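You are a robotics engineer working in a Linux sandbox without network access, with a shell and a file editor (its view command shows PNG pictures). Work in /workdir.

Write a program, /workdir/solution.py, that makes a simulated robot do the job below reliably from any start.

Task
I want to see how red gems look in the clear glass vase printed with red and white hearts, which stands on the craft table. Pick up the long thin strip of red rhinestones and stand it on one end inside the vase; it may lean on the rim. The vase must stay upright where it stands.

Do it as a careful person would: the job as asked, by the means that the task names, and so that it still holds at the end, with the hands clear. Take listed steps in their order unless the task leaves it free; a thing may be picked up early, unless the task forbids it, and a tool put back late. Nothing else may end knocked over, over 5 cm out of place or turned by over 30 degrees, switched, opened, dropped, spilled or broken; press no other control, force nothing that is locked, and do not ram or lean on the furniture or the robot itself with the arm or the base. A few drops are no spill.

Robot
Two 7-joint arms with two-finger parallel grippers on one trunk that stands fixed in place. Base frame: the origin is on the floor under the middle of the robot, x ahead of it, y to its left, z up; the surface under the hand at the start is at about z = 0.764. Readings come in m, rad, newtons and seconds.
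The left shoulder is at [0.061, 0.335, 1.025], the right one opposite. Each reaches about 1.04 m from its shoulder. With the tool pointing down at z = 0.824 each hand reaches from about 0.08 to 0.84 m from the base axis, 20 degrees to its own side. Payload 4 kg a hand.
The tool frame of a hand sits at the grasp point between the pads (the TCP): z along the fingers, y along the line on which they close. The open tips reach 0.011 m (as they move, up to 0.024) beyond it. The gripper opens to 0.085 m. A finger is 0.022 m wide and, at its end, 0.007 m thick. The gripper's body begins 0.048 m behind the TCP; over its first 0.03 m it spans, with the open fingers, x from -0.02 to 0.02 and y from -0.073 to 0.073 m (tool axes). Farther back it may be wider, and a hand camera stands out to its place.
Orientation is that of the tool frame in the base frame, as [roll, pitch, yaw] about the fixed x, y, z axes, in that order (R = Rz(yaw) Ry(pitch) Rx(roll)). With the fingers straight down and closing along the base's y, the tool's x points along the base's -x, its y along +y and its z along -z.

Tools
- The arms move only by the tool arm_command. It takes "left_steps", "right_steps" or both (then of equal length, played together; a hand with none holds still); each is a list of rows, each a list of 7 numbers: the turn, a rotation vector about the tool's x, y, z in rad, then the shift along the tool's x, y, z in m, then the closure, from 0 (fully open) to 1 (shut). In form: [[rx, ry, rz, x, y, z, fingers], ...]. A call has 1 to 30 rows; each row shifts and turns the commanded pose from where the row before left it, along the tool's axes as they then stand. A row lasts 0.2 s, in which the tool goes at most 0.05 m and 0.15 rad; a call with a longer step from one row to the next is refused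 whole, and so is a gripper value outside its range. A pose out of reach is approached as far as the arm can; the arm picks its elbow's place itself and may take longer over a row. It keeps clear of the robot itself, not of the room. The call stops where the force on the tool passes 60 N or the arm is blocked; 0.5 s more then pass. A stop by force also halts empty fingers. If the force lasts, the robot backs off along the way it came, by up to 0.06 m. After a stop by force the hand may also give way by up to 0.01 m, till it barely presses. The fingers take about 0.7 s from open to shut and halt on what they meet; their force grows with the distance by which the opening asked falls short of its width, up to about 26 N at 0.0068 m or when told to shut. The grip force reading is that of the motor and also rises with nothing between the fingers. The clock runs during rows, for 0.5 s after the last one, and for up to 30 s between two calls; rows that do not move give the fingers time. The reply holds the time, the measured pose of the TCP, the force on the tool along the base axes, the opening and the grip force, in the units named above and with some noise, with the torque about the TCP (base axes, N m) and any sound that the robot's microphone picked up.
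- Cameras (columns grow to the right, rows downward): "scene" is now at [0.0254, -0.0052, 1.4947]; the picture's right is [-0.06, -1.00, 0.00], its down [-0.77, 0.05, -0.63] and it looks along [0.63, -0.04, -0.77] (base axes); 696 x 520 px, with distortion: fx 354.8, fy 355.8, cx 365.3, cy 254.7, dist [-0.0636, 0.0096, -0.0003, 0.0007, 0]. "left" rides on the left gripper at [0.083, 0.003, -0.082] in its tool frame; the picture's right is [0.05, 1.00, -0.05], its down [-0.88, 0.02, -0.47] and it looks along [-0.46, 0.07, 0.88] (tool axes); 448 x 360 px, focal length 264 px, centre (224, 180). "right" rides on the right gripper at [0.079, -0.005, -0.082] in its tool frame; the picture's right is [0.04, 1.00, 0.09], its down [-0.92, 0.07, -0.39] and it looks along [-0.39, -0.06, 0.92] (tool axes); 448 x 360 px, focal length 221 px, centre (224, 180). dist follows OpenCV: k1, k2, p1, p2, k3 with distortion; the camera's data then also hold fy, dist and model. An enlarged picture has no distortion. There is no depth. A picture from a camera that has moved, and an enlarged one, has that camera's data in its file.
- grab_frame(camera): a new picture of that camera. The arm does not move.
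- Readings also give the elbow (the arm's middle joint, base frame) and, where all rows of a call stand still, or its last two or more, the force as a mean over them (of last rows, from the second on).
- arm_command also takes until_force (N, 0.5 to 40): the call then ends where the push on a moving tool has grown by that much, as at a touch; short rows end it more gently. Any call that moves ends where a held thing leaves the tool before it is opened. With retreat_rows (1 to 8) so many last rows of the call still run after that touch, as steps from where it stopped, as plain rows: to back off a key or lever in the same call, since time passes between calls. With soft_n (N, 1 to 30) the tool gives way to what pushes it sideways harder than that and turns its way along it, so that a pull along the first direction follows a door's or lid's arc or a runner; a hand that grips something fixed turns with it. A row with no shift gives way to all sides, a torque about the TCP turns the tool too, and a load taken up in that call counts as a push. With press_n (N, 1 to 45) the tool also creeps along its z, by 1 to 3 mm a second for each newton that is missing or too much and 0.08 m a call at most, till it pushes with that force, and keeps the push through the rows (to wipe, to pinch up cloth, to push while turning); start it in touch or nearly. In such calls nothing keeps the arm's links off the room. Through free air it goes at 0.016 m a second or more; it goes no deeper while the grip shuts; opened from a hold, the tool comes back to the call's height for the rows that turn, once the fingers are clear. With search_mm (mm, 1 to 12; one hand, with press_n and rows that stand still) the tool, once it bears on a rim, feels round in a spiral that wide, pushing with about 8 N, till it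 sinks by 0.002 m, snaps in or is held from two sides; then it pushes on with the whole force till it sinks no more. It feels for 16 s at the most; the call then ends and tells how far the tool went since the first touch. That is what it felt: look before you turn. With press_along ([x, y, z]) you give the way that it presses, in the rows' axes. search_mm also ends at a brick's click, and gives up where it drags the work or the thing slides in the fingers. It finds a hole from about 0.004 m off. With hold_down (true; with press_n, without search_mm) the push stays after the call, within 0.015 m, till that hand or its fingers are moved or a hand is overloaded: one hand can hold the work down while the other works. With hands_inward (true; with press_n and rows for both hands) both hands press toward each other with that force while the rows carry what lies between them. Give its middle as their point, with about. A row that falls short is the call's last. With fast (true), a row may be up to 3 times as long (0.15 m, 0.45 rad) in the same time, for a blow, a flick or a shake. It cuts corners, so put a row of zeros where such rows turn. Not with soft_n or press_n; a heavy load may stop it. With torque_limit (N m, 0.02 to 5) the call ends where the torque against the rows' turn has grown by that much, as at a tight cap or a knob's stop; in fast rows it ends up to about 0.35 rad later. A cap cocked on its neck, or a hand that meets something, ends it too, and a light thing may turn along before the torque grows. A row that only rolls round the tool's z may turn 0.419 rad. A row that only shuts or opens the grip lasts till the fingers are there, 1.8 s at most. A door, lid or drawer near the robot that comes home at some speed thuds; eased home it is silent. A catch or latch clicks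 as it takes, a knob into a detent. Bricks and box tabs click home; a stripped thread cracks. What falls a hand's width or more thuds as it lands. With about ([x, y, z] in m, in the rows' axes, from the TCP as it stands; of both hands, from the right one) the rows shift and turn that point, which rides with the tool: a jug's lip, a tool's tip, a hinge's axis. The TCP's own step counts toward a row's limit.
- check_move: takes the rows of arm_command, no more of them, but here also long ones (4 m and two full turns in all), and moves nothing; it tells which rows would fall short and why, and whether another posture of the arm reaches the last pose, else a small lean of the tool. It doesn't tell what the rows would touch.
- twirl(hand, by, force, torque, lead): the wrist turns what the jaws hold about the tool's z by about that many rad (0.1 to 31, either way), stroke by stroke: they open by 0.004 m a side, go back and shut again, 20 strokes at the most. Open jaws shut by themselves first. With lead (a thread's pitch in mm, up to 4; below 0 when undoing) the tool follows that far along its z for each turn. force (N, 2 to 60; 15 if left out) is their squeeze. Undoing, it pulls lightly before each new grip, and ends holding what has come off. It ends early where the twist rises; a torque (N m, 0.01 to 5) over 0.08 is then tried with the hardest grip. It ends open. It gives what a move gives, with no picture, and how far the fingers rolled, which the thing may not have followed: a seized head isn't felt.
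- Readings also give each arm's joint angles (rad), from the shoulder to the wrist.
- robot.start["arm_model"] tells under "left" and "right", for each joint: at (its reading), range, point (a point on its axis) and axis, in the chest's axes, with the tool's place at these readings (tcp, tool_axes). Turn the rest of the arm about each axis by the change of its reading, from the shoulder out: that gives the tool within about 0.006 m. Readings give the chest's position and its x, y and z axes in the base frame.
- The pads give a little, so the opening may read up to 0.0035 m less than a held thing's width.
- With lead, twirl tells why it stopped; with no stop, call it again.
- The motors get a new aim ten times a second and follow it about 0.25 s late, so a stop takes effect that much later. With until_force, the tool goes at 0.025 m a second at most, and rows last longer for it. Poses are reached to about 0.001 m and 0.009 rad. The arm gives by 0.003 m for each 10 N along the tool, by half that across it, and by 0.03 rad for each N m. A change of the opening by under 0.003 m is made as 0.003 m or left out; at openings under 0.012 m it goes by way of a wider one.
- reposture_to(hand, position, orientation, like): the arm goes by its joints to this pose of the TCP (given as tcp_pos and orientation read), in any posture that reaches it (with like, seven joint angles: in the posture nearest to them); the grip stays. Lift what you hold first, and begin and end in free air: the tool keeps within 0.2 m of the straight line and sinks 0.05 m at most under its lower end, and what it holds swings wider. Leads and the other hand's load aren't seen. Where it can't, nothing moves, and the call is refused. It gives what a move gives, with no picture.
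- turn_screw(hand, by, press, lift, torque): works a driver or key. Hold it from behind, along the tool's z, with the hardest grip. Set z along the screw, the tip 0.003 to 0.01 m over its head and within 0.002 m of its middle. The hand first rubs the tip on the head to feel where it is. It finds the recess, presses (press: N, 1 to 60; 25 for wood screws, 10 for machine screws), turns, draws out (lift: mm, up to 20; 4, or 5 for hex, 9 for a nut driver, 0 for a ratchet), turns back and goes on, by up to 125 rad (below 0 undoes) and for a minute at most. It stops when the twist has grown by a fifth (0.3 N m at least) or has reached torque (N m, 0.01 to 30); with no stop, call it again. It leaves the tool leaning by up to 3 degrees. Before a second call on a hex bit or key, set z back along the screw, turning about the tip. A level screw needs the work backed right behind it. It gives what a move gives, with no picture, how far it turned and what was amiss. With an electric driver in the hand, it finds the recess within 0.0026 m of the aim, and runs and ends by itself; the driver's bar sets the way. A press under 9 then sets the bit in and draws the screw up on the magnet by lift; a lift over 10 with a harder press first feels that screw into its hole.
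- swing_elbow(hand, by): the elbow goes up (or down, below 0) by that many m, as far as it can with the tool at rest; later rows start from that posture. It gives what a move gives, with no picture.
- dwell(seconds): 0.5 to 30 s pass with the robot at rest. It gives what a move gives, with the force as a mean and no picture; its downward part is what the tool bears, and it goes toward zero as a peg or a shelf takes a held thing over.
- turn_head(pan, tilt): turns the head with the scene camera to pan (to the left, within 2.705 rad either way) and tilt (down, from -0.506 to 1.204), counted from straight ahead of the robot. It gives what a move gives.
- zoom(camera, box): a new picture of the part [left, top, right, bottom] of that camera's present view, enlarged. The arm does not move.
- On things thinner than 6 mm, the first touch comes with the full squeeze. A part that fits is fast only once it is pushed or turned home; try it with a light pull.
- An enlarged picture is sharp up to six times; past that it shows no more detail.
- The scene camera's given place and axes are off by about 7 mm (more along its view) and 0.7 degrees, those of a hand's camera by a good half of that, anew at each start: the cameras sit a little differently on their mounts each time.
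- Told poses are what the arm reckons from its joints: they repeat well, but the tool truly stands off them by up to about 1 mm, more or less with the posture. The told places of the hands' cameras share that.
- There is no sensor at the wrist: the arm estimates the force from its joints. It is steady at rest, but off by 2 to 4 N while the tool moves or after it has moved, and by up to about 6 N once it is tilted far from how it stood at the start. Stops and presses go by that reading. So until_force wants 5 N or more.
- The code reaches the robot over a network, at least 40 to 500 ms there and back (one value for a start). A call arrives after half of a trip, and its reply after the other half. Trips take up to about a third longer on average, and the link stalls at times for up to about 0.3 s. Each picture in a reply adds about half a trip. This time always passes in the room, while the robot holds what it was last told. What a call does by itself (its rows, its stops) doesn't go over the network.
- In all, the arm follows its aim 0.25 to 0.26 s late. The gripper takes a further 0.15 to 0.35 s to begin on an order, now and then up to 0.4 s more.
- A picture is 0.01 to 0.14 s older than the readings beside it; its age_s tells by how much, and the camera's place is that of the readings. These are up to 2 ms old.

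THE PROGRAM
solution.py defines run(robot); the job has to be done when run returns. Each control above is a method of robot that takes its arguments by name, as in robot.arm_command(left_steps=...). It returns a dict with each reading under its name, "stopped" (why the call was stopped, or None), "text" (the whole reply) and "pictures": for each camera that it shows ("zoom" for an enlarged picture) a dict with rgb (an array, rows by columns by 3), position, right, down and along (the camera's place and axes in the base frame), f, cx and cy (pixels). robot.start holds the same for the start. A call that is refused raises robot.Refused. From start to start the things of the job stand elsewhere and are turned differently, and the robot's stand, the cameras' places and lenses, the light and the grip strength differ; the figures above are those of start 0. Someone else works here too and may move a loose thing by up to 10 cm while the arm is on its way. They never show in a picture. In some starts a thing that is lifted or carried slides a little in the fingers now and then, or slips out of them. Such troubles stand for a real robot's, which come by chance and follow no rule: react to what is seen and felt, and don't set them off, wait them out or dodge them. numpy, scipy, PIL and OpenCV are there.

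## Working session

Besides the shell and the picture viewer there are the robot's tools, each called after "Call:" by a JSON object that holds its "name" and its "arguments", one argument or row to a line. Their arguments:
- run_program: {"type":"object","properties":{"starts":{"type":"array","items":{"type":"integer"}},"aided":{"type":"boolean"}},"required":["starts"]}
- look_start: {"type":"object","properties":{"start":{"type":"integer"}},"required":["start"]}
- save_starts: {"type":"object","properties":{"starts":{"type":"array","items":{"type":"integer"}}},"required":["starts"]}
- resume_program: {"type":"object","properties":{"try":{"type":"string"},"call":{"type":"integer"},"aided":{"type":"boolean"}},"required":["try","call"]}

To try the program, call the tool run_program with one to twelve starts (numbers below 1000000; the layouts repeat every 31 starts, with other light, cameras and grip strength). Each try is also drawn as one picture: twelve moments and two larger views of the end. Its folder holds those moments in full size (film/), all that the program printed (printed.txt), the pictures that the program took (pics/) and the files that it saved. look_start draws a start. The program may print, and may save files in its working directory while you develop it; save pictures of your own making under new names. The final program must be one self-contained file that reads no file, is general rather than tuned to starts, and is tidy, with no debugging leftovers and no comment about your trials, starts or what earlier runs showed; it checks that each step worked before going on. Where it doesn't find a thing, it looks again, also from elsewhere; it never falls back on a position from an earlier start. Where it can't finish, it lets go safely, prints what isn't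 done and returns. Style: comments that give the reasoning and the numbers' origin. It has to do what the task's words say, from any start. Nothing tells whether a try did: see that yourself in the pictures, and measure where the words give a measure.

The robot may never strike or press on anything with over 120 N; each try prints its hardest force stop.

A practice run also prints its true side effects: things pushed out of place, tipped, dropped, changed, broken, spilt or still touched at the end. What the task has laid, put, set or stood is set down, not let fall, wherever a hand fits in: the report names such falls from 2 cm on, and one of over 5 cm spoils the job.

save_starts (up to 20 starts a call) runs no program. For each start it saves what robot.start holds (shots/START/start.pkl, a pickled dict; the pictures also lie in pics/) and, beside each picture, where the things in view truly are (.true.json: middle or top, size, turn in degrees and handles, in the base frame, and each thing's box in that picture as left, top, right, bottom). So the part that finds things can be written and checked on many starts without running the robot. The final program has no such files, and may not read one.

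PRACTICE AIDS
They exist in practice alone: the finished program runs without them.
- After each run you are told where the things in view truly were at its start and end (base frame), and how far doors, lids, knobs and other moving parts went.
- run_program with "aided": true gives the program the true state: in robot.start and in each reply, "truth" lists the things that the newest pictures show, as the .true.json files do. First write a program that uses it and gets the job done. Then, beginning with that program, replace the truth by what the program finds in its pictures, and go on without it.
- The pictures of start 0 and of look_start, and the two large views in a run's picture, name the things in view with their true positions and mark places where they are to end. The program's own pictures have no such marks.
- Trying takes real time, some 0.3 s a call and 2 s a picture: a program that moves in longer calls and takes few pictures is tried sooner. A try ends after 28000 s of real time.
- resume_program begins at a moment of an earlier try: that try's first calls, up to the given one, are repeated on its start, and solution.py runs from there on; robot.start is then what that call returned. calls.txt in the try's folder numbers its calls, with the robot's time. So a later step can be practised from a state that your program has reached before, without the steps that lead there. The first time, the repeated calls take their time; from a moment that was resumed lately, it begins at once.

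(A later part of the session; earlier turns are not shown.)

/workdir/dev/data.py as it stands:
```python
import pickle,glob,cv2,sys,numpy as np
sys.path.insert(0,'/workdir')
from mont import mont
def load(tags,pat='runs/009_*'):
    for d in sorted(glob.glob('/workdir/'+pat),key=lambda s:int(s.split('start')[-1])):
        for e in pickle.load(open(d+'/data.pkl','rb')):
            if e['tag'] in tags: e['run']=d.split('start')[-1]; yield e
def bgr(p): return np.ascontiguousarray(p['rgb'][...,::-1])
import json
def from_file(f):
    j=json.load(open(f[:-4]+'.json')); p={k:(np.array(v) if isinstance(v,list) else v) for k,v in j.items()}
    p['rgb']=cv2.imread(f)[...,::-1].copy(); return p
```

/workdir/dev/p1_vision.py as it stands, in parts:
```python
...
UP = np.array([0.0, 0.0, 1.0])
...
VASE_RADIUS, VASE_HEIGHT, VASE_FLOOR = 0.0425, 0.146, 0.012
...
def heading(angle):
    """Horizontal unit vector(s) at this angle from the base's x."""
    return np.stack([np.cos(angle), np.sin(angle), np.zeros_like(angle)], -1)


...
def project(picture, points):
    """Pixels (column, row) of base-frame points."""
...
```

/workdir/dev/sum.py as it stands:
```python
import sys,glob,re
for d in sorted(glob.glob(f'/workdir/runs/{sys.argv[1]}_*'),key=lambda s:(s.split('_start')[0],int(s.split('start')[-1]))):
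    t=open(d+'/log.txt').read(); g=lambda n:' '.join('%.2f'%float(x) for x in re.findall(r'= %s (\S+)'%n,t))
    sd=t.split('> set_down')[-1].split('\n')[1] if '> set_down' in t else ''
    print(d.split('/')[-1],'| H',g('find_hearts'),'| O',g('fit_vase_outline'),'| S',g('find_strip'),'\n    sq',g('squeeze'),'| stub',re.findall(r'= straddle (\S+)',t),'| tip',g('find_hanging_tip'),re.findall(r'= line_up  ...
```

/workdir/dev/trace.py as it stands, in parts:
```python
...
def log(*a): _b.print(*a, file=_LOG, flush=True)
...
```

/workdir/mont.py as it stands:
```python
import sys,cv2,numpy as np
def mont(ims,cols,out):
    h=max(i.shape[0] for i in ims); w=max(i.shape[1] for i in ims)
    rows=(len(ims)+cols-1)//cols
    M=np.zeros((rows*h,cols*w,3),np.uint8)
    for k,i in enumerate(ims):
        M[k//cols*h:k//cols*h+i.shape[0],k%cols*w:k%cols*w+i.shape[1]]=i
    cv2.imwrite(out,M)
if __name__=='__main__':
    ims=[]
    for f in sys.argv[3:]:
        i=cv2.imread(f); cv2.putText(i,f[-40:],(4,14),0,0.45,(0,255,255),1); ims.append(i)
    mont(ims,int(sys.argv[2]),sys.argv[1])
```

Call:
{"name": "run_program", "arguments": {
  "starts": [31,32,33,34,35,36,38,41,42,43,45,46],
  "aided": true
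}}

```text
start 31: the program ran to its end; ended at 74 s after 40 calls; force stops 0; side effects: none; picture: runs/011_start31/film.png
truly, at the start (base frame, m): rhinestone strip middle [0.625, -0.15, 0.765], turned 174.0 degrees; heart print vase middle [0.938, 0.012, 0.837], turned -169.0 degrees; string art plaque middle [0.702, -0.39, 0.917], turned 174.0 degrees; white paper strip middle [0.698, 0.056, 0.764], its own corners [[0.647, 0.198, 0.764], [0.625, -0.076, 0.764], [0.75, -0.086, 0.764], [0.772, 0.188, 0.764]], 100% lying open
truly, at the end (base frame, m): rhinestone strip middle [0.933, 0.037, 0.892], turned 103.0 degrees; heart print vase middle [0.938, 0.012, 0.837], turned -169.0 degrees; gem bowl middle [0.88, 0.198, 0.803], turned -65.0 degrees; teaspoon middle [0.712, 0.235, 0.771], turned 16.0 degrees; white paper sheet middle [0.782, 0.4, 0.764], its own corners [[0.638, 0.502, 0.764], [0.647, 0.287, 0.764], [0.926, 0.299, 0.764], [0.916, 0.514, 0.764]], 100% lying open; white paper strip middle [0.698, 0.056, 0.764], its own corners [[0.647, 0.198, 0.764], [0.625, -0.076, 0.764], [0.75, -0.086, 0.764], [0.772, 0.188, 0.764]], 100% lying open; paint dish middle [0.982, 0.346, 0.777], turned -138.0 degrees; LED tea light middle [1.074, 0.264, 0.781], turned -46.0 degrees; LED tea light middle [1.06, 0.129, 0.781], turned -138.0 degrees; jar lid middle [1.13, 0.161, 0.83], turned -106.0 degrees; sponge middle [0.718, 0.576, 0.78]
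truly, parts that move: butterfly box flap turns from 0 (shut) to 95 (open) degrees: -0 at the start, -0 to -0 on the way, -0 at the end; butterfly box lid turns from 0 (shut) to 115 (open) degrees: -0 at the start, -0 to -0 on the way, -0 at the end
Done: the strip stands in the vase.

start 32: the program ran to its end; ended at 83 s after 42 calls; force stops 0; side effects: none; picture: runs/011_start32/film.png
truly, at the start (base frame, m): rhinestone strip middle [0.66, -0.097, 0.77], turned 179.0 degrees; heart print vase middle [0.844, -0.055, 0.842], turned -84.0 degrees; string art plaque middle [0.739, -0.335, 0.929], turned 175.0 degrees; easel strut middle [0.736, -0.374, 0.904], turned to 45.2 degrees (shut 0.0, open 45.0)
truly, at the end (base frame, m): rhinestone strip middle [0.832, -0.031, 0.898], turned 100.0 degrees; heart print vase middle [0.844, -0.055, 0.842], turned -84.0 degrees; white paper strip middle [0.698, 0.124, 0.769], its own corners [[0.64, 0.264, 0.769], [0.631, -0.011, 0.769], [0.756, -0.015, 0.769], [0.765, 0.26, 0.769]], 100% lying open; teaspoon middle [0.726, 0.323, 0.776], turned 1.0 degrees; gem bowl middle [0.874, 0.254, 0.808], turned -71.0 degrees; string art plaque middle [0.739, -0.335, 0.929], turned 175.0 degrees; butterfly box flap middle [0.763, -0.29, 0.825], turned to -0.0 degrees (shut 0.0, open 95.0); white paper sheet middle [0.765, 0.472, 0.769], its own corners [[0.616, 0.567, 0.769], [0.636, 0.352, 0.769], [0.914, 0.377, 0.769], [0.894, 0.592, 0.769]], 100% lying open; butterfly box lid middle [0.766, -0.364, 0.855], turned to -0.0 degrees (shut 0.0, open 115.0); paint brush middle [0.87, -0.225, 0.773], turned -9.0 degrees; LED tea light middle [1.011, 0.223, 0.787], turned -99.0 degrees
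truly, parts that move: easel strut turns from 0 (shut) to 45 (open) degrees: 45.2 at the start, 45.2 to 45.2 on the way, 45.2 at the end; butterfly box flap turns from 0 (shut) to 95 (open) degrees: -0 at the start, -0 to -0 on the way, -0 at the end; butterfly box lid turns from 0 (shut) to 115 (open) degrees: -0 at the start, -0 to -0 on the way, -0 at the end; rose print box flap turns from 0 (shut) to 95 (open) degrees: 0 at the start, 0 to 0 on the way, 0 at the end; bead case lid turns from 0 (shut) to 130 (open) degrees: -0 at the start, -0 to -0 on the way, -0 at the end
Done: the strip stands in the vase.

start 33: the program ran to its end; ended at 116 s after 60 calls; force stops 0; side effects: none; picture: runs/011_start33/film.png
truly, at the start (base frame, m): rhinestone strip middle [0.785, -0.186, 0.758], turned -3.0 degrees; heart print vase middle [0.911, 0.073, 0.829], turned -83.0 degrees; string art plaque middle [0.698, -0.379, 0.914], turned 164.0 degrees; easel strut middle [0.687, -0.416, 0.89], turned to 45.2 degrees (shut 0.0, open 45.0); white paper strip middle [0.671, 0.062, 0.757], its own corners [[0.614, 0.202, 0.757], [0.603, -0.073, 0.757], [0.728, -0.078, 0.757], [0.739, 0.197, 0.757]], 100% lying open
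truly, at the end (base frame, m): rhinestone strip middle [0.9, 0.097, 0.885], turned -68.0 degrees; heart print vase middle [0.911, 0.073, 0.829], turned -83.0 degrees; teaspoon middle [0.707, 0.25, 0.764], turned 18.0 degrees; gem bowl middle [0.864, 0.21, 0.796], turned -131.0 degrees; white paper sheet middle [0.741, 0.409, 0.757], its own corners [[0.593, 0.505, 0.757], [0.611, 0.29, 0.757], [0.889, 0.313, 0.757], [0.871, 0.529, 0.757]], 100% lying open; white paper strip middle [0.671, 0.062, 0.757], its own corners [[0.614, 0.202, 0.757], [0.603, -0.073, 0.757], [0.728, -0.078, 0.757], [0.739, 0.197, 0.757]], 100% lying open; paint dish middle [0.968, 0.306, 0.77], turned -92.0 degrees; large wooden heart middle [0.981, 0.434, 0.759], turned -69.0 degrees; sponge middle [0.67, 0.582, 0.773]; LED tea light middle [1.014, 0.218, 0.774], turned -109.0 degrees; rinse cup middle [1.06, 0.348, 0.799], turned -35.0 degrees; flat back gem middle [0.874, 0.564, 0.763], turned -45.0 degrees; LED tea light middle [1.017, 0.148, 0.774], turned -64.0 degrees; flat back gem middle [0.856, 0.581, 0.763], turned 140.0 degrees; flat back gem middle [0.9, 0.573, 0.763], turned -8.0 degrees; gem tray middle [0.88, 0.589, 0.763], turned -88.0 degrees
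truly, parts that move: easel strut turns from 0 (shut) to 45 (open) degrees: 45.2 at the start, 45.2 to 45.2 on the way, 45.2 at the end; butterfly box flap turns from 0 (shut) to 95 (open) degrees: -0 at the start, -0 to -0 on the way, -0 at the end; butterfly box lid turns from 0 (shut) to 115 (open) degrees: -0 at the start, -0 to -0 on the way, -0 at the end; bead case lid turns from 0 (shut) to 130 (open) degrees: -0 at the start, -0 to -0 on the way, -0 at the end
Done: the strip stands in the vase.

start 34: the program ran to its end; ended at 94 s after 39 calls; force stops 0; side effects: none; picture: runs/011_start34/film.png
truly, at the start (base frame, m): rhinestone strip middle [0.673, -0.228, 0.756], turned -1.0 degrees; heart print vase middle [0.86, -0.096, 0.827], turned -102.0 degrees; string art plaque middle [0.726, -0.468, 0.91], turned 154.0 degrees
truly, at the end (base frame, m): rhinestone strip middle [0.85, -0.071, 0.884], turned -82.0 degrees; heart print vase middle [0.86, -0.096, 0.827], turned -102.0 degrees; teaspoon middle [0.788, 0.156, 0.762], turned -18.0 degrees; white paper strip middle [0.733, -0.03, 0.755], its own corners [[0.696, 0.117, 0.755], [0.648, -0.154, 0.755], [0.771, -0.176, 0.755], [0.819, 0.095, 0.755]], 100% lying open; gem bowl middle [0.932, 0.085, 0.794], turned -96.0 degrees; white paper sheet middle [0.849, 0.305, 0.755], its own corners [[0.716, 0.42, 0.755], [0.704, 0.205, 0.755], [0.983, 0.19, 0.755], [0.994, 0.406, 0.755]], 100% lying open; string art plaque middle [0.726, -0.468, 0.91], turned 154.0 degrees
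truly, parts that move: butterfly box flap turns from 0 (shut) to 95 (open) degrees: -0 at the start, -0 to -0 on the way, -0 at the end; butterfly box lid turns from 0 (shut) to 115 (open) degrees: -0 at the start, -0 to -0 on the way, -0 at the end
Done: the strip stands in the vase.

start 35: the program ran to its end; ended at 90 s after 40 calls; force stops 0; side effects: none; picture: runs/011_start35/film.png
truly, at the start (base frame, m): rhinestone strip middle [0.651, -0.095, 0.762], turned 29.0 degrees; heart print vase middle [0.894, 0.126, 0.833], turned 174.0 degrees
truly, at the end (base frame, m): rhinestone strip middle [0.882, 0.149, 0.889], turned -65.0 degrees; heart print vase middle [0.894, 0.126, 0.833], turned 174.0 degrees; gem bowl middle [0.844, 0.31, 0.8], turned -34.0 degrees; teaspoon middle [0.693, 0.333, 0.768], turned 13.0 degrees; white paper sheet middle [0.721, 0.511, 0.761], its own corners [[0.565, 0.593, 0.761], [0.601, 0.38, 0.761], [0.876, 0.428, 0.761], [0.84, 0.641, 0.761]], 100% lying open; white paper strip middle [0.682, 0.158, 0.761], its own corners [[0.613, 0.293, 0.761], [0.626, 0.018, 0.761], [0.751, 0.024, 0.761], [0.738, 0.299, 0.761]], 100% lying open; paint dish middle [0.921, 0.465, 0.774], turned -102.0 degrees; LED tea light middle [0.975, 0.282, 0.778], turned -64.0 degrees; rinse cup middle [1.049, 0.438, 0.803], turned -46.0 degrees; LED tea light middle [1.033, 0.333, 0.778], turned -126.0 degrees; paint brush middle [0.8, -0.144, 0.765], turned -20.0 degrees; string art plaque middle [0.779, -0.279, 0.918], turned 180.0 degrees; large wooden heart middle [0.971, 0.567, 0.764], turned -25.0 degrees; sponge middle [0.635, 0.677, 0.777]; jar lid middle [1.1, 0.297, 0.827], turned -100.0 degrees; butterfly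 box flap middle [0.798, -0.233, 0.816], turned to -0.0 degrees (shut 0.0, open 95.0)
truly, parts that move: easel strut turns from 0 (shut) to 45 (open) degrees: 45.2 at the start, 45.2 to 45.2 on the way, 45.2 at the end; butterfly box flap turns from 0 (shut) to 95 (open) degrees: -0 at the start, -0 to -0 on the way, -0 at the end; butterfly box lid turns from 0 (shut) to 115 (open) degrees: -0 at the start, -0 to -0 on the way, -0 at the end
Done: the strip stands in the vase.

start 36: the program ran to its end; ended at 97 s after 52 calls; force stops 0; side effects: none; picture: runs/011_start36/film.png
truly, at the start (base frame, m): rhinestone strip middle [0.619, -0.144, 0.754], turned 12.0 degrees; heart print vase middle [0.96, -0.072, 0.826], turned -37.0 degrees; string art plaque middle [0.663, -0.403, 0.907], turned 172.0 degrees; white paper strip middle [0.668, 0.04, 0.753], its own corners [[0.616, 0.182, 0.753], [0.595, -0.092, 0.753], [0.719, -0.102, 0.753], [0.741, 0.172, 0.753]], 100% lying open; easel strut middle [0.658, -0.439, 0.884], turned to 45.2 degrees (shut 0.0, open 45.0)
truly, at the end (base frame, m): rhinestone strip middle [0.952, -0.047, 0.882], turned -84.0 degrees; heart print vase middle [0.96, -0.072, 0.826], turned -37.0 degrees; gem bowl middle [0.859, 0.168, 0.792], turned -144.0 degrees; teaspoon middle [0.721, 0.239, 0.76], turned -4.0 degrees; white paper strip middle [0.668, 0.04, 0.753], its own corners [[0.616, 0.182, 0.753], [0.595, -0.092, 0.753], [0.719, -0.102, 0.753], [0.741, 0.172, 0.753]], 100% lying open; white paper sheet middle [0.751, 0.384, 0.753], its own corners [[0.607, 0.486, 0.753], [0.616, 0.27, 0.753], [0.895, 0.282, 0.753], [0.885, 0.498, 0.753]], 100% lying open; paint dish middle [0.941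, 0.282, 0.767], turned -122.0 degrees; jar lid middle [1.043, 0.13, 0.82], turned -85.0 degrees; LED tea light middle [0.973, 0.095, 0.771], turned -64.0 degrees; pearl bead jar middle [1.043, 0.13, 0.788], turned -85.0 degrees; LED tea light middle [1.031, 0.205, 0.771], turned -49.0 degrees; nozzle cap middle [1.047, -0.302, 0.863], turned -98.0 degrees; paint brush middle [0.731, -0.287, 0.757], turned -33.0 degrees; string art plaque middle [0.663, -0.403, 0.907], turned 172.0 degrees; butterfly box flap middle [0.689, -0.359, 0.809], turned to -0.0 degrees (shut 0.0, open 95.0)
truly, parts that move: easel strut turns from 0 (shut) to 45 (open) degrees: 45.2 at the start, 45.2 to 45.2 on the way, 45.2 at the end; butterfly box flap turns from 0 (shut) to 95 (open) degrees: -0 at the start, -0 to -0 on the way, -0 at the end; butterfly box lid turns from 0 (shut) to 115 (open) degrees: -0 at the start, -0 to -0 on the way, -0 at the end; rose print box flap turns from 0 (shut) to 95 (open) degrees: 0 at the start, 0 to 0 on the way, 0 at the end
Done: the strip stands in the vase.

start 38: the program ran to its end; ended at 93 s after 44 calls; force stops 0; side effects: none; picture: runs/011_start38/film.png
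truly, at the start (base frame, m): rhinestone strip middle [0.639, -0.202, 0.765], turned -13.0 degrees; heart print vase middle [0.956, -0.093, 0.837], turned 89.0 degrees; white paper strip middle [0.705, 0.028, 0.764], its own corners [[0.667, 0.174, 0.764], [0.62, -0.097, 0.764], [0.743, -0.118, 0.764], [0.79, 0.153, 0.764]], 100% lying open; string art plaque middle [0.705, -0.419, 0.925], turned 167.0 degrees
truly, at the end (base frame, m): rhinestone strip middle [0.952, -0.068, 0.893], turned -84.0 degrees; heart print vase middle [0.956, -0.093, 0.837], turned 89.0 degrees; gem bowl middle [0.911, 0.152, 0.803], turned -89.0 degrees; teaspoon middle [0.79, 0.226, 0.771], turned -4.0 degrees; white paper strip middle [0.705, 0.028, 0.764], its own corners [[0.667, 0.174, 0.764], [0.62, -0.097, 0.764], [0.743, -0.118, 0.764], [0.79, 0.153, 0.764]], 100% lying open; white paper sheet middle [0.819, 0.364, 0.764], its own corners [[0.685, 0.478, 0.764], [0.675, 0.262, 0.764], [0.953, 0.249, 0.764], [0.964, 0.465, 0.764]], 100% lying open; LED tea light middle [1.008, 0.059, 0.781], turned -48.0 degrees; paint dish middle [1.054, 0.238, 0.777], turned -132.0 degrees; LED tea light middle [1.084, 0.135, 0.781], turned -53.0 degrees; string art plaque middle [0.705, -0.419, 0.925], turned 167.0 degrees; butterfly box flap middle [0.734, -0.379, 0.82], turned to -0.0 degrees (shut 0.0, open 95.0); jar lid middle [1.15, 0.079, 0.83], turned -72.0 degrees; paint brush middle [0.727, -0.345, 0.768], turned -2.0 degrees
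truly, parts that move: easel strut turns from 0 (shut) to 45 (open) degrees: 45.2 at the start, 45.2 to 45.2 on the way, 45.2 at the end; butterfly box flap turns from 0 (shut) to 95 (open) degrees: -0 at the start, -0 to -0 on the way, -0 at the end; butterfly box lid turns from 0 (shut) to 115 (open) degrees: -0 at the start, -0 to -0 on the way, -0 at the end; rose print box flap turns from 0 (shut) to 95 (open) degrees: 0 at the start, 0 to 0 on the way, 0 at the end
Done: the strip stands in the vase.

start 41: the program ran to its end; ended at 81 s after 38 calls; force stops 0; side effects: none; picture: runs/011_start41/film.png
truly, at the start (base frame, m): rhinestone strip middle [0.606, -0.186, 0.758], turned 164.0 degrees; heart print vase middle [0.819, -0.117, 0.829], turned 96.0 degrees; white paper strip middle [0.653, -0.002, 0.757], its own corners [[0.613, 0.144, 0.757], [0.57, -0.128, 0.757], [0.693, -0.148, 0.757], [0.737, 0.124, 0.757]], 100% lying open
truly, at the end (base frame, m): rhinestone strip middle [0.825, -0.091, 0.885], turned 82.0 degrees; heart print vase middle [0.819, -0.117, 0.829], turned 96.0 degrees; teaspoon middle [0.736, 0.196, 0.763], turned -3.0 degrees; white paper strip middle [0.653, -0.002, 0.757], its own corners [[0.613, 0.144, 0.757], [0.57, -0.128, 0.757], [0.693, -0.148, 0.757], [0.737, 0.124, 0.757]], 100% lying open; gem bowl middle [0.841, 0.109, 0.796], turned -109.0 degrees; white paper sheet middle [0.764, 0.334, 0.757], its own corners [[0.629, 0.448, 0.757], [0.62, 0.232, 0.757], [0.899, 0.221, 0.757], [0.907, 0.437, 0.757]], 100% lying open; string art plaque middle [0.657, -0.45, 0.917], turned 168.0 degrees; butterfly box flap middle [0.686, -0.409, 0.812], turned to -0.0 degrees (shut 0.0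, open 95.0); paint brush middle [0.735, -0.357, 0.76], turned 13.0 degrees; LED tea light middle [0.963, 0.134, 0.774], turned -98.0 degrees; LED tea light middle [0.954, 0.028, 0.774], turned -125.0 degrees
truly, parts that move: butterfly box flap turns from 0 (shut) to 95 (open) degrees: -0 at the start, -0 to -0 on the way, -0 at the end; butterfly box lid turns from 0 (shut) to 115 (open) degrees: -0 at the start, -0 to -0 on the way, -0 at the end; rose print box flap turns from 0 (shut) to 95 (open) degrees: 0 at the start, 0 to 0 on the way, 0 at the end
Done: the strip stands in the vase.

start 42: the program ran to its end; ended at 78 s after 48 calls; force stops 0; side effects: none; picture: runs/011_start42/film.png
truly, at the start (base frame, m): rhinestone strip middle [0.587, -0.127, 0.753], turned -41.0 degrees; heart print vase middle [0.86, -0.109, 0.824], turned 79.0 degrees; string art plaque middle [0.691, -0.319, 0.906], turned 179.0 degrees; easel strut middle [0.69, -0.355, 0.883], turned to 45.2 degrees (shut 0.0, open 45.0)
truly, at the end (base frame, m): rhinestone strip middle [0.857, -0.083, 0.88], turned -84.0 degrees; heart print vase middle [0.86, -0.109, 0.824], turned 79.0 degrees; string art plaque middle [0.691, -0.319, 0.906], turned 179.0 degrees; white paper strip middle [0.603, 0.121, 0.752], its own corners [[0.537, 0.257, 0.752], [0.545, -0.018, 0.752], [0.67, -0.015, 0.752], [0.662, 0.26, 0.752]], 100% lying open; butterfly box flap middle [0.712, -0.272, 0.807], turned to -0.0 degrees (shut 0.0, open 95.0); gem bowl middle [0.78, 0.275, 0.791], turned -51.0 degrees; paint brush middle [0.768, -0.195, 0.755], turned -5.0 degrees; butterfly box lid middle [0.719, -0.346, 0.837], turned to -0.0 degrees (shut 0.0, open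 115.0); teaspoon middle [0.648, 0.331, 0.758], turned 8.0 degrees; round bead case middle [0.873, -0.368, 0.891], turned -84.0 degrees; bead case lid middle [0.875, -0.391, 0.909], turned to -0.0 degrees (shut 0.0, open 130.0); nozzle cap middle [1.025, -0.166, 0.861], turned -56.0 degrees; wild flower box lid middle [0.985, -0.355, 0.927], turned -174.0 degrees; butterfly box middle [0.719, -0.345, 0.793], turned -174.0 degrees; LED tea light middle [0.934, 0.194, 0.769], turned -49.0 degrees; rose print box flap middle [1.003, -0.255, 0.824], turned to 0.0 degrees (shut 0.0, open 95.0)
truly, parts that move: easel strut turns from 0 (shut) to 45 (open) degrees: 45.2 at the start, 45.2 to 45.2 on the way, 45.2 at the end; butterfly box flap turns from 0 (shut) to 95 (open) degrees: -0 at the start, -0 to -0 on the way, -0 at the end; butterfly box lid turns from 0 (shut) to 115 (open) degrees: -0 at the start, -0 to -0 on the way, -0 at the end; bead case lid turns from 0 (shut) to 130 (open) degrees: -0 at the start, -0 to -0 on the way, -0 at the end; rose print box flap turns from 0 (shut) to 95 (open) degrees: 0 at the start, 0 to 0 on the way, 0 at the end; rose print box lid turns from 0 (shut) to 115 (open) degrees: -0 at the start, -0 to -0 on the way, -0 at the end
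Done: the strip stands in the vase.

start 43: the program ran to its end; ended at 108 s after 68 calls; force stops 0; side effects: none; picture: runs/011_start43/film.png
truly, at the start (base frame, m): rhinestone strip middle [0.601, -0.093, 0.751], turned 165.0 degrees; heart print vase middle [0.95, 0.11, 0.823], turned -28.0 degrees
truly, at the end (base frame, m): rhinestone strip middle [0.939, 0.133, 0.879], turned 113.0 degrees; heart print vase middle [0.95, 0.11, 0.823], turned -28.0 degrees; gem bowl middle [0.83, 0.273, 0.789], turned -56.0 degrees; teaspoon middle [0.687, 0.341, 0.757], turned -1.0 degrees; white paper sheet middle [0.707, 0.484, 0.75], its own corners [[0.556, 0.574, 0.75], [0.582, 0.359, 0.75], [0.859, 0.394, 0.75], [0.832, 0.608, 0.75]], 100% lying open; paint dish middle [0.92, 0.427, 0.764], turned -97.0 degrees; white paper strip middle [0.652, 0.134, 0.75], its own corners [[0.589, 0.271, 0.75], [0.59, -0.004, 0.75], [0.715, -0.004, 0.75], [0.714, 0.271, 0.75]], 100% lying open; LED tea light middle [0.946, 0.229, 0.768], turned -75.0 degrees; jar lid middle [1.041, 0.268, 0.817], turned -142.0 degrees; LED tea light middle [0.993, 0.339, 0.768], turned -54.0 degrees; large wooden heart middle [0.953, 0.532, 0.753], turned -94.0 degrees; pearl bead jar middle [1.041, 0.268, 0.785], turned -142.0 degrees; flat back gem middle [0.834, 0.643, 0.756], turned -43.0 degrees; rinse cup middle [1.083, 0.387, 0.793], turned -81.0 degrees; flat back gem middle [0.815, 0.659, 0.756], turned 142.0 degrees; paint brush middle [0.767, -0.193, 0.754], turned -20.0 degrees
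truly, parts that move: butterfly box flap turns from 0 (shut) to 95 (open) degrees: -0 at the start, -0 to -0 on the way, -0 at the end; butterfly box lid turns from 0 (shut) to 115 (open) degrees: -0 at the start, -0 to -0 on the way, -0 at the end
Setback: the strip is no longer under the hand.
Done: the strip stands in the vase.

start 45: the program ran to its end; ended at 86 s after 36 calls; force stops 0; side effects: none; picture: runs/011_start45/film.png
truly, at the start (base frame, m): rhinestone strip middle [0.623, -0.124, 0.76], turned -136.0 degrees; heart print vase middle [0.901, -0.084, 0.831], turned -8.0 degrees; string art plaque middle [0.729, -0.284, 0.912], turned 173.0 degrees
truly, at the end (base frame, m): rhinestone strip middle [0.903, -0.058, 0.887], turned 88.0 degrees; heart print vase middle [0.901, -0.084, 0.831], turned -8.0 degrees; string art plaque middle [0.729, -0.284, 0.912], turned 173.0 degrees; gem bowl middle [0.833, 0.274, 0.798], turned -31.0 degrees; white paper strip middle [0.658, 0.128, 0.759], its own corners [[0.593, 0.264, 0.759], [0.598, -0.011, 0.759], [0.723, -0.009, 0.759], [0.718, 0.266, 0.759]], 100% lying open; butterfly box flap middle [0.754, -0.24, 0.814], turned to -0.0 degrees (shut 0.0, open 95.0); teaspoon middle [0.704, 0.338, 0.766], turned 7.0 degrees; butterfly box lid middle [0.754, -0.314, 0.844], turned to -0.0 degrees (shut 0.0, open 115.0); paint brush middle [0.786, -0.184, 0.763], turned -4.0 degrees; round bead case middle [0.924, -0.364, 0.899], turned -85.0 degrees; LED tea light middle [0.999, 0.246, 0.776], turned -131.0 degrees; butterfly box middle [0.754, -0.313, 0.8], turned 180.0 degrees; bead case lid middle [0.926, -0.387, 0.918], turned to -0.0 degrees (shut 0.0, open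 130.0); LED tea light middle [1.005, 0.316, 0.776], turned -98.0 degrees; wild flower box lid middle [1.036, -0.351, 0.938], turned -175.0 degrees; rose print box flap middle [1.055, -0.252, 0.831], turned to 0.0 degrees (shut 0.0, open 95.0)
truly, parts that move: easel strut turns from 0 (shut) to 45 (open) degrees: 45.2 at the start, 45.2 to 45.2 on the way, 45.2 at the end; butterfly box lid turns from 0 (shut) to 115 (open) degrees: -0 at the start, -0 to -0 on the way, -0 at the end; butterfly box flap turns from 0 (shut) to 95 (open) degrees: -0 at the start, -0 to -0 on the way, -0 at the end; bead case lid turns from 0 (shut) to 130 (open) degrees: -0 at the start, -0 to -0 on the way, -0 at the end; rose print box flap turns from 0 (shut) to 95 (open) degrees: 0 at the start, 0 to 0 on the way, 0 at the end
Done: the strip stands in the vase.

start 46: the program ran to its end; ended at 96 s after 40 calls; force stops 0; side effects: none; picture: runs/011_start46/film.png
truly, at the start (base frame, m): rhinestone strip middle [0.632, -0.251, 0.755], turned -152.0 degrees; heart print vase middle [0.976, -0.071, 0.826], turned 84.0 degrees
truly, at the end (base frame, m): rhinestone strip middle [0.969, -0.046, 0.882], turned 104.0 degrees; heart print vase middle [0.976, -0.071, 0.826], turned 84.0 degrees; gem bowl middle [0.891, 0.121, 0.793], turned -124.0 degrees; teaspoon middle [0.779, 0.2, 0.761], turned 4.0 degrees; paint dish middle [0.997, 0.219, 0.767], turned -63.0 degrees; white paper sheet middle [0.811, 0.348, 0.754], its own corners [[0.676, 0.462, 0.754], [0.667, 0.246, 0.754], [0.946, 0.235, 0.754], [0.954, 0.45, 0.754]], 100% lying open; white paper strip middle [0.699, 0.012, 0.754], its own corners [[0.66, 0.158, 0.754], [0.615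, -0.114, 0.754], [0.739, -0.134, 0.754], [0.783, 0.138, 0.754]], 100% lying open; LED tea light middle [1.016, 0.055, 0.771], turned -124.0 degrees; LED tea light middle [1.062, 0.162, 0.771], turned -143.0 degrees; nozzle cap middle [1.04, -0.342, 0.863], turned -122.0 degrees; large wooden heart middle [1.064, 0.363, 0.757], turned -118.0 degrees; jar lid middle [1.184, 0.1, 0.82], turned -129.0 degrees; paint brush middle [0.779, -0.34, 0.758], turned 3.0 degrees
truly, parts that move: easel strut turns from 0 (shut) to 45 (open) degrees: 45.2 at the start, 45.2 to 45.2 on the way, 45.2 at the end; butterfly box flap turns from 0 (shut) to 95 (open) degrees: -0 at the start, -0 to -0 on the way, -0 at the end; butterfly box lid turns from 0 (shut) to 115 (open) degrees: -0 at the start, -0 to -0 on the way, -0 at the end; rose print box flap turns from 0 (shut) to 95 (open) degrees: 0 at the start, 0 to 0 on the way, 0 at the end
Done: the strip stands in the vase.
```

```bash
cd /workdir && python3 dev/sum.py 011
```

```text
011_start31 | H 0.99 0.86 0.81 0.81 0.81 0.86 | O 0.69 0.69 0.69 0.70 0.68 | S 0.24 0.24 0.12 0.05 
    sq 0.07 6.57 | stub ['0.0303'] | tip 0.14 ['0.2380'] | stand 0.93 | floorstop []
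011_start32 | H 0.97 0.62 0.59 0.63 0.58 0.66 | O 0.55 0.64 0.62 0.58 0.59 | S 0.24 0.25 0.15 0.10 0.10 
    sq 0.33 2.90 | stub ['0.0303'] | tip 0.12 ['0.2360'] | stand 1.00 | floorstop []
011_start33 | H 0.99 0.86 0.82 0.83 0.80 0.85 | O 0.34 0.52 0.51 0.51 0.48 | S 0.18 0.25 0.17 0.12 
    sq 1.47 1.03 1.20 1.17 1.07 18.30 4.17 | stub ['0.0286'] | tip 0.13 ['0.2380'] | stand 1.00 | floorstop []
011_start34 | H 0.86 0.42 0.36 0.33 0.34 0.36 0.44 | O 0.37 0.57 0.56 0.57 0.52 0.51 | S 0.24 0.22 0.11 0.10 
    sq 3.63 | stub ['0.0311'] | tip 0.12 ['0.2261'] | stand 1.00 | floorstop []
011_start35 | H 0.98 0.73 0.71 0.70 0.71 0.76 | O 0.62 0.61 0.62 0.62 0.61 | S 0.23 0.23 0.14 0.12 
    sq 11.23 2.57 | stub ['0.0307'] | tip 0.11 ['0.2300'] | stand 0.93  []
011_start36 | H 0.94 0.76 0.72 0.74 0.77 0.77 | O 0.47 0.64 0.64 0.61 0.61 | S 0.18 0.22 0.13 0.10 
    sq 1.57 1.43 1.30 1.30 3.37 | stub ['0.0272'] | tip 0.12 ['0.2360'] | stand 0.95 | floorstop []
011_start38 | H 1.00 0.82 0.71 0.77 0.68 0.77 | O 0.61 0.60 0.58 0.56 0.55 | S 0.23 0.23 0.15 0.12 
    sq 1.93 9.00 3.77 | stub ['0.0307'] | tip 0.12 ['0.2340'] | stand 0.93 | floorstop []
011_start41 | H 0.97 0.76 0.77 0.78 0.81 0.81 | O 0.56 0.65 0.66 0.63 0.62 | S 0.22 0.23 0.08 0.15 0.11 
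    sq 2.57 | stub ['0.0311'] | tip 0.13 ['0.2300'] | stand 0.97 | floorstop []
011_start42 | H 0.99 0.48 0.97 0.49 0.60 0.59 0.53 0.65 | O 0.29 0.30 0.55 0.54 0.50 0.52 | S 0.17 0.20 0.11 0.06 
    sq 1.67 2.23 1.90 1.87 1.80 | stub ['0.0279'] | tip 0.13 ['0.2360'] | stand 1.00  []
011_start43 | H 0.85 0.47 0.53 0.55 0.49 0.53 0.59 | O 0.55 0.61 0.62 0.62 0.62 0.59 | S 0.22 0.21 0.13 0.02 0.24 0.24 0.12 0.08 
    sq 1.83 1.27 1.10 1.13 7.57 | stub ['0.0335'] | tip 0.10 ['0.2220'] | stand 1.00 | floorstop ['Setback: the strip is no longer under the hand.']
011_start45 | H 0.94 0.40 0.42 0.43 0.48 0.48 | O 0.57 0.47 0.48 0.44 0.47 | S 0.18 0.20 0.13 0.08 
    sq 4.87 | stub ['0.0289'] | tip 0.13 ['0.2180'] | stand 0.99 | floorstop []
011_start46 | H 0.99 0.72 0.70 0.72 0.62 0.71 | O 0.48 0.60 0.61 0.58 0.58 | S 0.18 0.19 0.11 0.06 
    sq 0.27 2.90 | stub ['0.0281'] | tip 0.11 ['0.2280'] | stand 0.99 | floorstop []
```

```bash
cd /workdir && cat > dev/lg <<'E'
#!/bin/sh
sed -e 's/ q \[.*\] e \[[^]]*\]//' -e "s/{'camera': '\([a-z]*\)'[^}]*}/\1/" -e 's/ ([0-9.]*s)$//' /workdir/runs/$1/log.txt | cut -c1-${2:-170}
E
chmod +x dev/lg; dev/lg 011_start42 | head -24; for s in 43 41 32; do echo == $s; dev/lg 011_start$s | sed -n '/> straddle/,/> pinch/p' | grep -E "grab|arm|rep|PRINT" | cut -c1-110; done; python3 - <<'E'
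import sys; sys.path.insert(0,'/workdir/dev')
from data import *; from p1_vision import *
ims=[]
for r in ('42','45','33','34'):
  for e in [e for e in pickle.load(open(f'runs/011_start{r}/data.pkl','rb')) if e['tag']=='fit_vase_outline'][:4 if r=='42' else 2]:
    p=e['args'][0]; im=bgr(p); f=e['result'][1]
    for z in (0,VASE_HEIGHT):
        for q in project(p,f+z*UP+VASE_RADIUS*heading(np.linspace(0,6.28,13))): cv2.circle(im,tuple(int(v) for v in q),1,(0,255,0),-1)
    ims.append(cv2.resize(im,(448,360)))
cv2.imwrite('/tmp/a.png',np.vstack([np.hstack(ims[i:i+4]) for i in (0,4)]))
E
```

```text
> strip_stands
> locate_vase
    zoom scene ([0.587, -0.127, 0.753], -41.0, [0.751, 0.754]) ([0.86, -0.109, 0.824], 79.0, [0.751, 0.897])
  = find_hearts 0.9886 [ 0.815 -0.115  0.764]
> watch_vase
> post_watcher
    grab_frame left ([0.587, -0.127, 0.753], -41.0, [0.751, 0.754]) ([0.86, -0.109, 0.824], 79.0, [0.751, 0.897])
    rep l 10.3 [0.6623, 0.1334, 1.0824] F [1.4, 4.8, -1.6] w 0.0853 0.0 
    zoom left ([0.587, -0.127, 0.753], -41.0, [0.751, 0.754]) ([0.86, -0.109, 0.824], 79.0, [0.751, 0.897])
  = find_hearts 0.4818 [ 0.835 -0.085  0.764]
  = fit_vase_outline 0.2916 [ 0.849 -0.094  0.764]
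    zoom scene ([0.587, -0.127, 0.753], -41.0, [0.751, 0.754]) ([0.86, -0.109, 0.824], 79.0, [0.751, 0.897])
  = find_hearts 0.9691 [ 0.815 -0.115  0.764]
> watch_vase
    zoom left ([0.587, -0.127, 0.753], -41.0, [0.751, 0.754]) ([0.86, -0.109, 0.824], 79.0, [0.751, 0.897])
  = find_hearts 0.4853 [ 0.835 -0.085  0.764]
  = fit_vase_outline 0.3018 [ 0.848 -0.094  0.764]
  = watch_vase <pic>
  = locate_vase <pic>
  = strip_stands False
> locate_strip
    grab_frame right ([0.587, -0.127, 0.753], -41.0, [0.751, 0.754]) ([0.86, -0.109, 0.824], 79.0, [0.751, 0.897])
  = find_strip 0.1736 [[ 0.4806 -0.0474  0.7655] [ 0.6722 -0.211   0.7655]]
  = locate_strip [[ 0.4806 -0.0474  0.7655] [ 0.6722 -0.211   0.7655]]
== 43
    rep r 8.1 [0.4477, -0.1034, 1.1039] F [0.3, -0.5, 2.7] w 0.0851 0.1 
    arm r 9.9 [0.5044, -0.0689, 0.9068] F [0.6, -0.6, 3.5] w 0.0851 0.1 
    arm r 10.6 [0.5037, -0.0688, 0.9067] F [0.5, -1.6, 3.1] w 0.0851 0.0 
    grab_frame right ([0.601, -0.093, 0.751], 165.0, [0.75, 0.753]) ([0.95, 0.11, 0.823], -28.0, [0.75, 0.896]
    arm r 13.3 [0.5037, -0.0688, 0.9069] F [0.3, -1.4, 3.3] w 0.0319 0.0 
    arm r 17.5 [0.5053, -0.0673, 0.8162] F [1.4, -1.9, 3.4] w 0.0319 0.1 
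    grab_frame right ([0.601, -0.093, 0.751], 165.0, [0.75, 0.753]) ([0.95, 0.11, 0.823], -28.0, [0.75, 0.896]
    arm r 19.2 [0.5054, -0.0672, 0.8166] F [1.5, -1.7, 3.3] w 0.0319 0.1 
    arm r 24.7 [0.5054, -0.068, 0.7736] F [0.0, 0.1, 3.7] w 0.0319 0.2 stopped in row 25 (right hand): the for
    grab_frame right ([0.652, -0.126, 0.751], 164.0, [0.75, 0.753]) ([0.95, 0.11, 0.823], -28.0, [0.75, 0.896]
PRINT Setback: the strip is no longer under the hand.
    arm r 26.4 [0.5057, -0.067, 0.7738] F [0.4, 0.5, 3.9] w 0.0289 0.0 
    arm r 28.6 [0.5054, -0.0675, 0.9341] F [0.6, -1.2, 2.1] w 0.0289 0.0 
    arm r 29.9 [0.5052, -0.0677, 1.0904] F [3.3, -0.1, 1.5] w 0.0289 0.0 
    arm r 32.5 [0.505, -0.0675, 1.0895] F [3.0, -0.5, 0.8] w 0.0851 0.1 
    grab_frame right ([0.652, -0.126, 0.751], 164.0, [0.75, 0.753]) ([0.95, 0.11, 0.823], -28.0, [0.75, 0.896]
    rep r 35.3 [0.4677, -0.1437, 1.0895] F [0.9, -0.2, 2.1] w 0.0851 0.0 
    arm r 37.3 [0.562, -0.0988, 0.8918] F [-0.3, -0.3, 2.3] w 0.0851 0.0 
    arm r 38.1 [0.5617, -0.0986, 0.8922] F [-0.1, -0.7, 2.3] w 0.0851 0.0 
    grab_frame right ([0.652, -0.126, 0.751], 164.0, [0.75, 0.753]) ([0.95, 0.11, 0.823], -28.0, [0.75, 0.896]
    arm r 40.8 [0.5617, -0.0986, 0.8923] F [-0.3, -0.6, 2.5] w 0.0315 0.0 
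    arm r 44.9 [0.5603, -0.1005, 0.8017] F [0.2, -0.2, 2.5] w 0.0315 0.0 
    grab_frame right ([0.652, -0.126, 0.751], 164.0, [0.75, 0.753]) ([0.95, 0.11, 0.823], -28.0, [0.75, 0.896]
    arm r 46.6 [0.5603, -0.1004, 0.8022] F [0.4, -0.1, 2.7] w 0.0315 0.0 
    arm r 50.7 [0.5607, -0.1004, 0.7738] F [0.4, -2.5, 3.0] w 0.0315 0.1 stopped in row 17 (right hand): the f
    grab_frame right ([0.652, -0.126, 0.751], 164.0, [0.75, 0.753]) ([0.95, 0.11, 0.823], -28.0, [0.75, 0.896]
== 41
    rep r 17.3 [0.4776, -0.1645, 1.1037] F [-0.8, 0.6, 0.5] w 0.085 0.1 
    arm r 19.3 [0.5084, -0.1513, 0.9065] F [-0.4, 0.9, 0.1] w 0.085 0.2 
    arm r 20.3 [0.5082, -0.1513, 0.9064] F [-0.6, 0.4, 0.0] w 0.085 0.2 
    grab_frame right ([0.606, -0.186, 0.758], 164.0, [0.756, 0.759]) ([0.819, -0.117, 0.829], 96.0, [0.756, 0.
    arm r 23.5 [0.508, -0.1522, 0.9065] F [-0.1, 0.7, 0.9] w 0.0316 0.0 
    arm r 27.9 [0.5102, -0.1547, 0.8166] F [0.0, -0.1, 0.9] w 0.0316 0.1 
    grab_frame right ([0.555, -0.216, 0.758], 164.0, [0.756, 0.759]) ([0.819, -0.117, 0.829], 96.0, [0.756, 0.
    arm r 31.5 [0.46, -0.1828, 0.8174] F [0.1, 1.2, 1.2] w 0.0316 0.3 
    grab_frame right ([0.555, -0.216, 0.758], 164.0, [0.756, 0.759]) ([0.819, -0.117, 0.829], 96.0, [0.756, 0.
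    arm r 33.8 [0.4601, -0.1827, 0.8173] F [0.1, 1.3, 1.0] w 0.0316 0.0 
    arm r 38.9 [0.4606, -0.1827, 0.7798] F [0.4, 0.4, 0.6] w 0.0316 0.0 stopped in row 21 (right hand): the fo
    grab_frame right ([0.555, -0.216, 0.758], 164.0, [0.756, 0.759]) ([0.819, -0.117, 0.829], 96.0, [0.756, 0.
== 32
    rep r 17.4 [0.4676, -0.1418, 1.1039] F [0.9, 0.4, 0.7] w 0.0852 0.0 
    arm r 19.3 [0.5574, -0.0995, 0.9061] F [-1.1, 0.5, 1.9] w 0.0852 0.3 
    arm r 20.3 [0.5569, -0.0998, 0.9065] F [-1.6, 1.0, 1.8] w 0.0852 0.1 
    grab_frame right ([0.66, -0.097, 0.77], 179.0, [0.769, 0.772]) ([0.844, -0.055, 0.842], -84.0, [0.769, 0.9
    arm r 23.5 [0.5569, -0.0998, 0.9065] F [-1.6, 1.0, 1.8] w 0.032 0.1 
    arm r 27.8 [0.5553, -0.0953, 0.8164] F [-0.7, -0.9, -0.7] w 0.032 0.1 
    grab_frame right ([0.609, -0.116, 0.77], 178.0, [0.769, 0.772]) ([0.844, -0.055, 0.842], -84.0, [0.769, 0.
    arm r 31.2 [0.5038, -0.1144, 0.8164] F [-0.5, -1.1, -0.2] w 0.032 0.0 
    grab_frame right ([0.609, -0.116, 0.77], 178.0, [0.769, 0.772]) ([0.844, -0.055, 0.842], -84.0, [0.769, 0.
    arm r 33.4 [0.5041, -0.1144, 0.8165] F [-0.4, -1.1, -0.3] w 0.032 0.0 
    arm r 37.0 [0.5042, -0.1142, 0.7937] F [-1.4, 0.4, 0.0] w 0.032 0.1 stopped in row 15 (right hand): the fo
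    grab_frame right ([0.609, -0.116, 0.77], 178.0, [0.769, 0.772]) ([0.844, -0.055, 0.842], -84.0, [0.769, 0.
```

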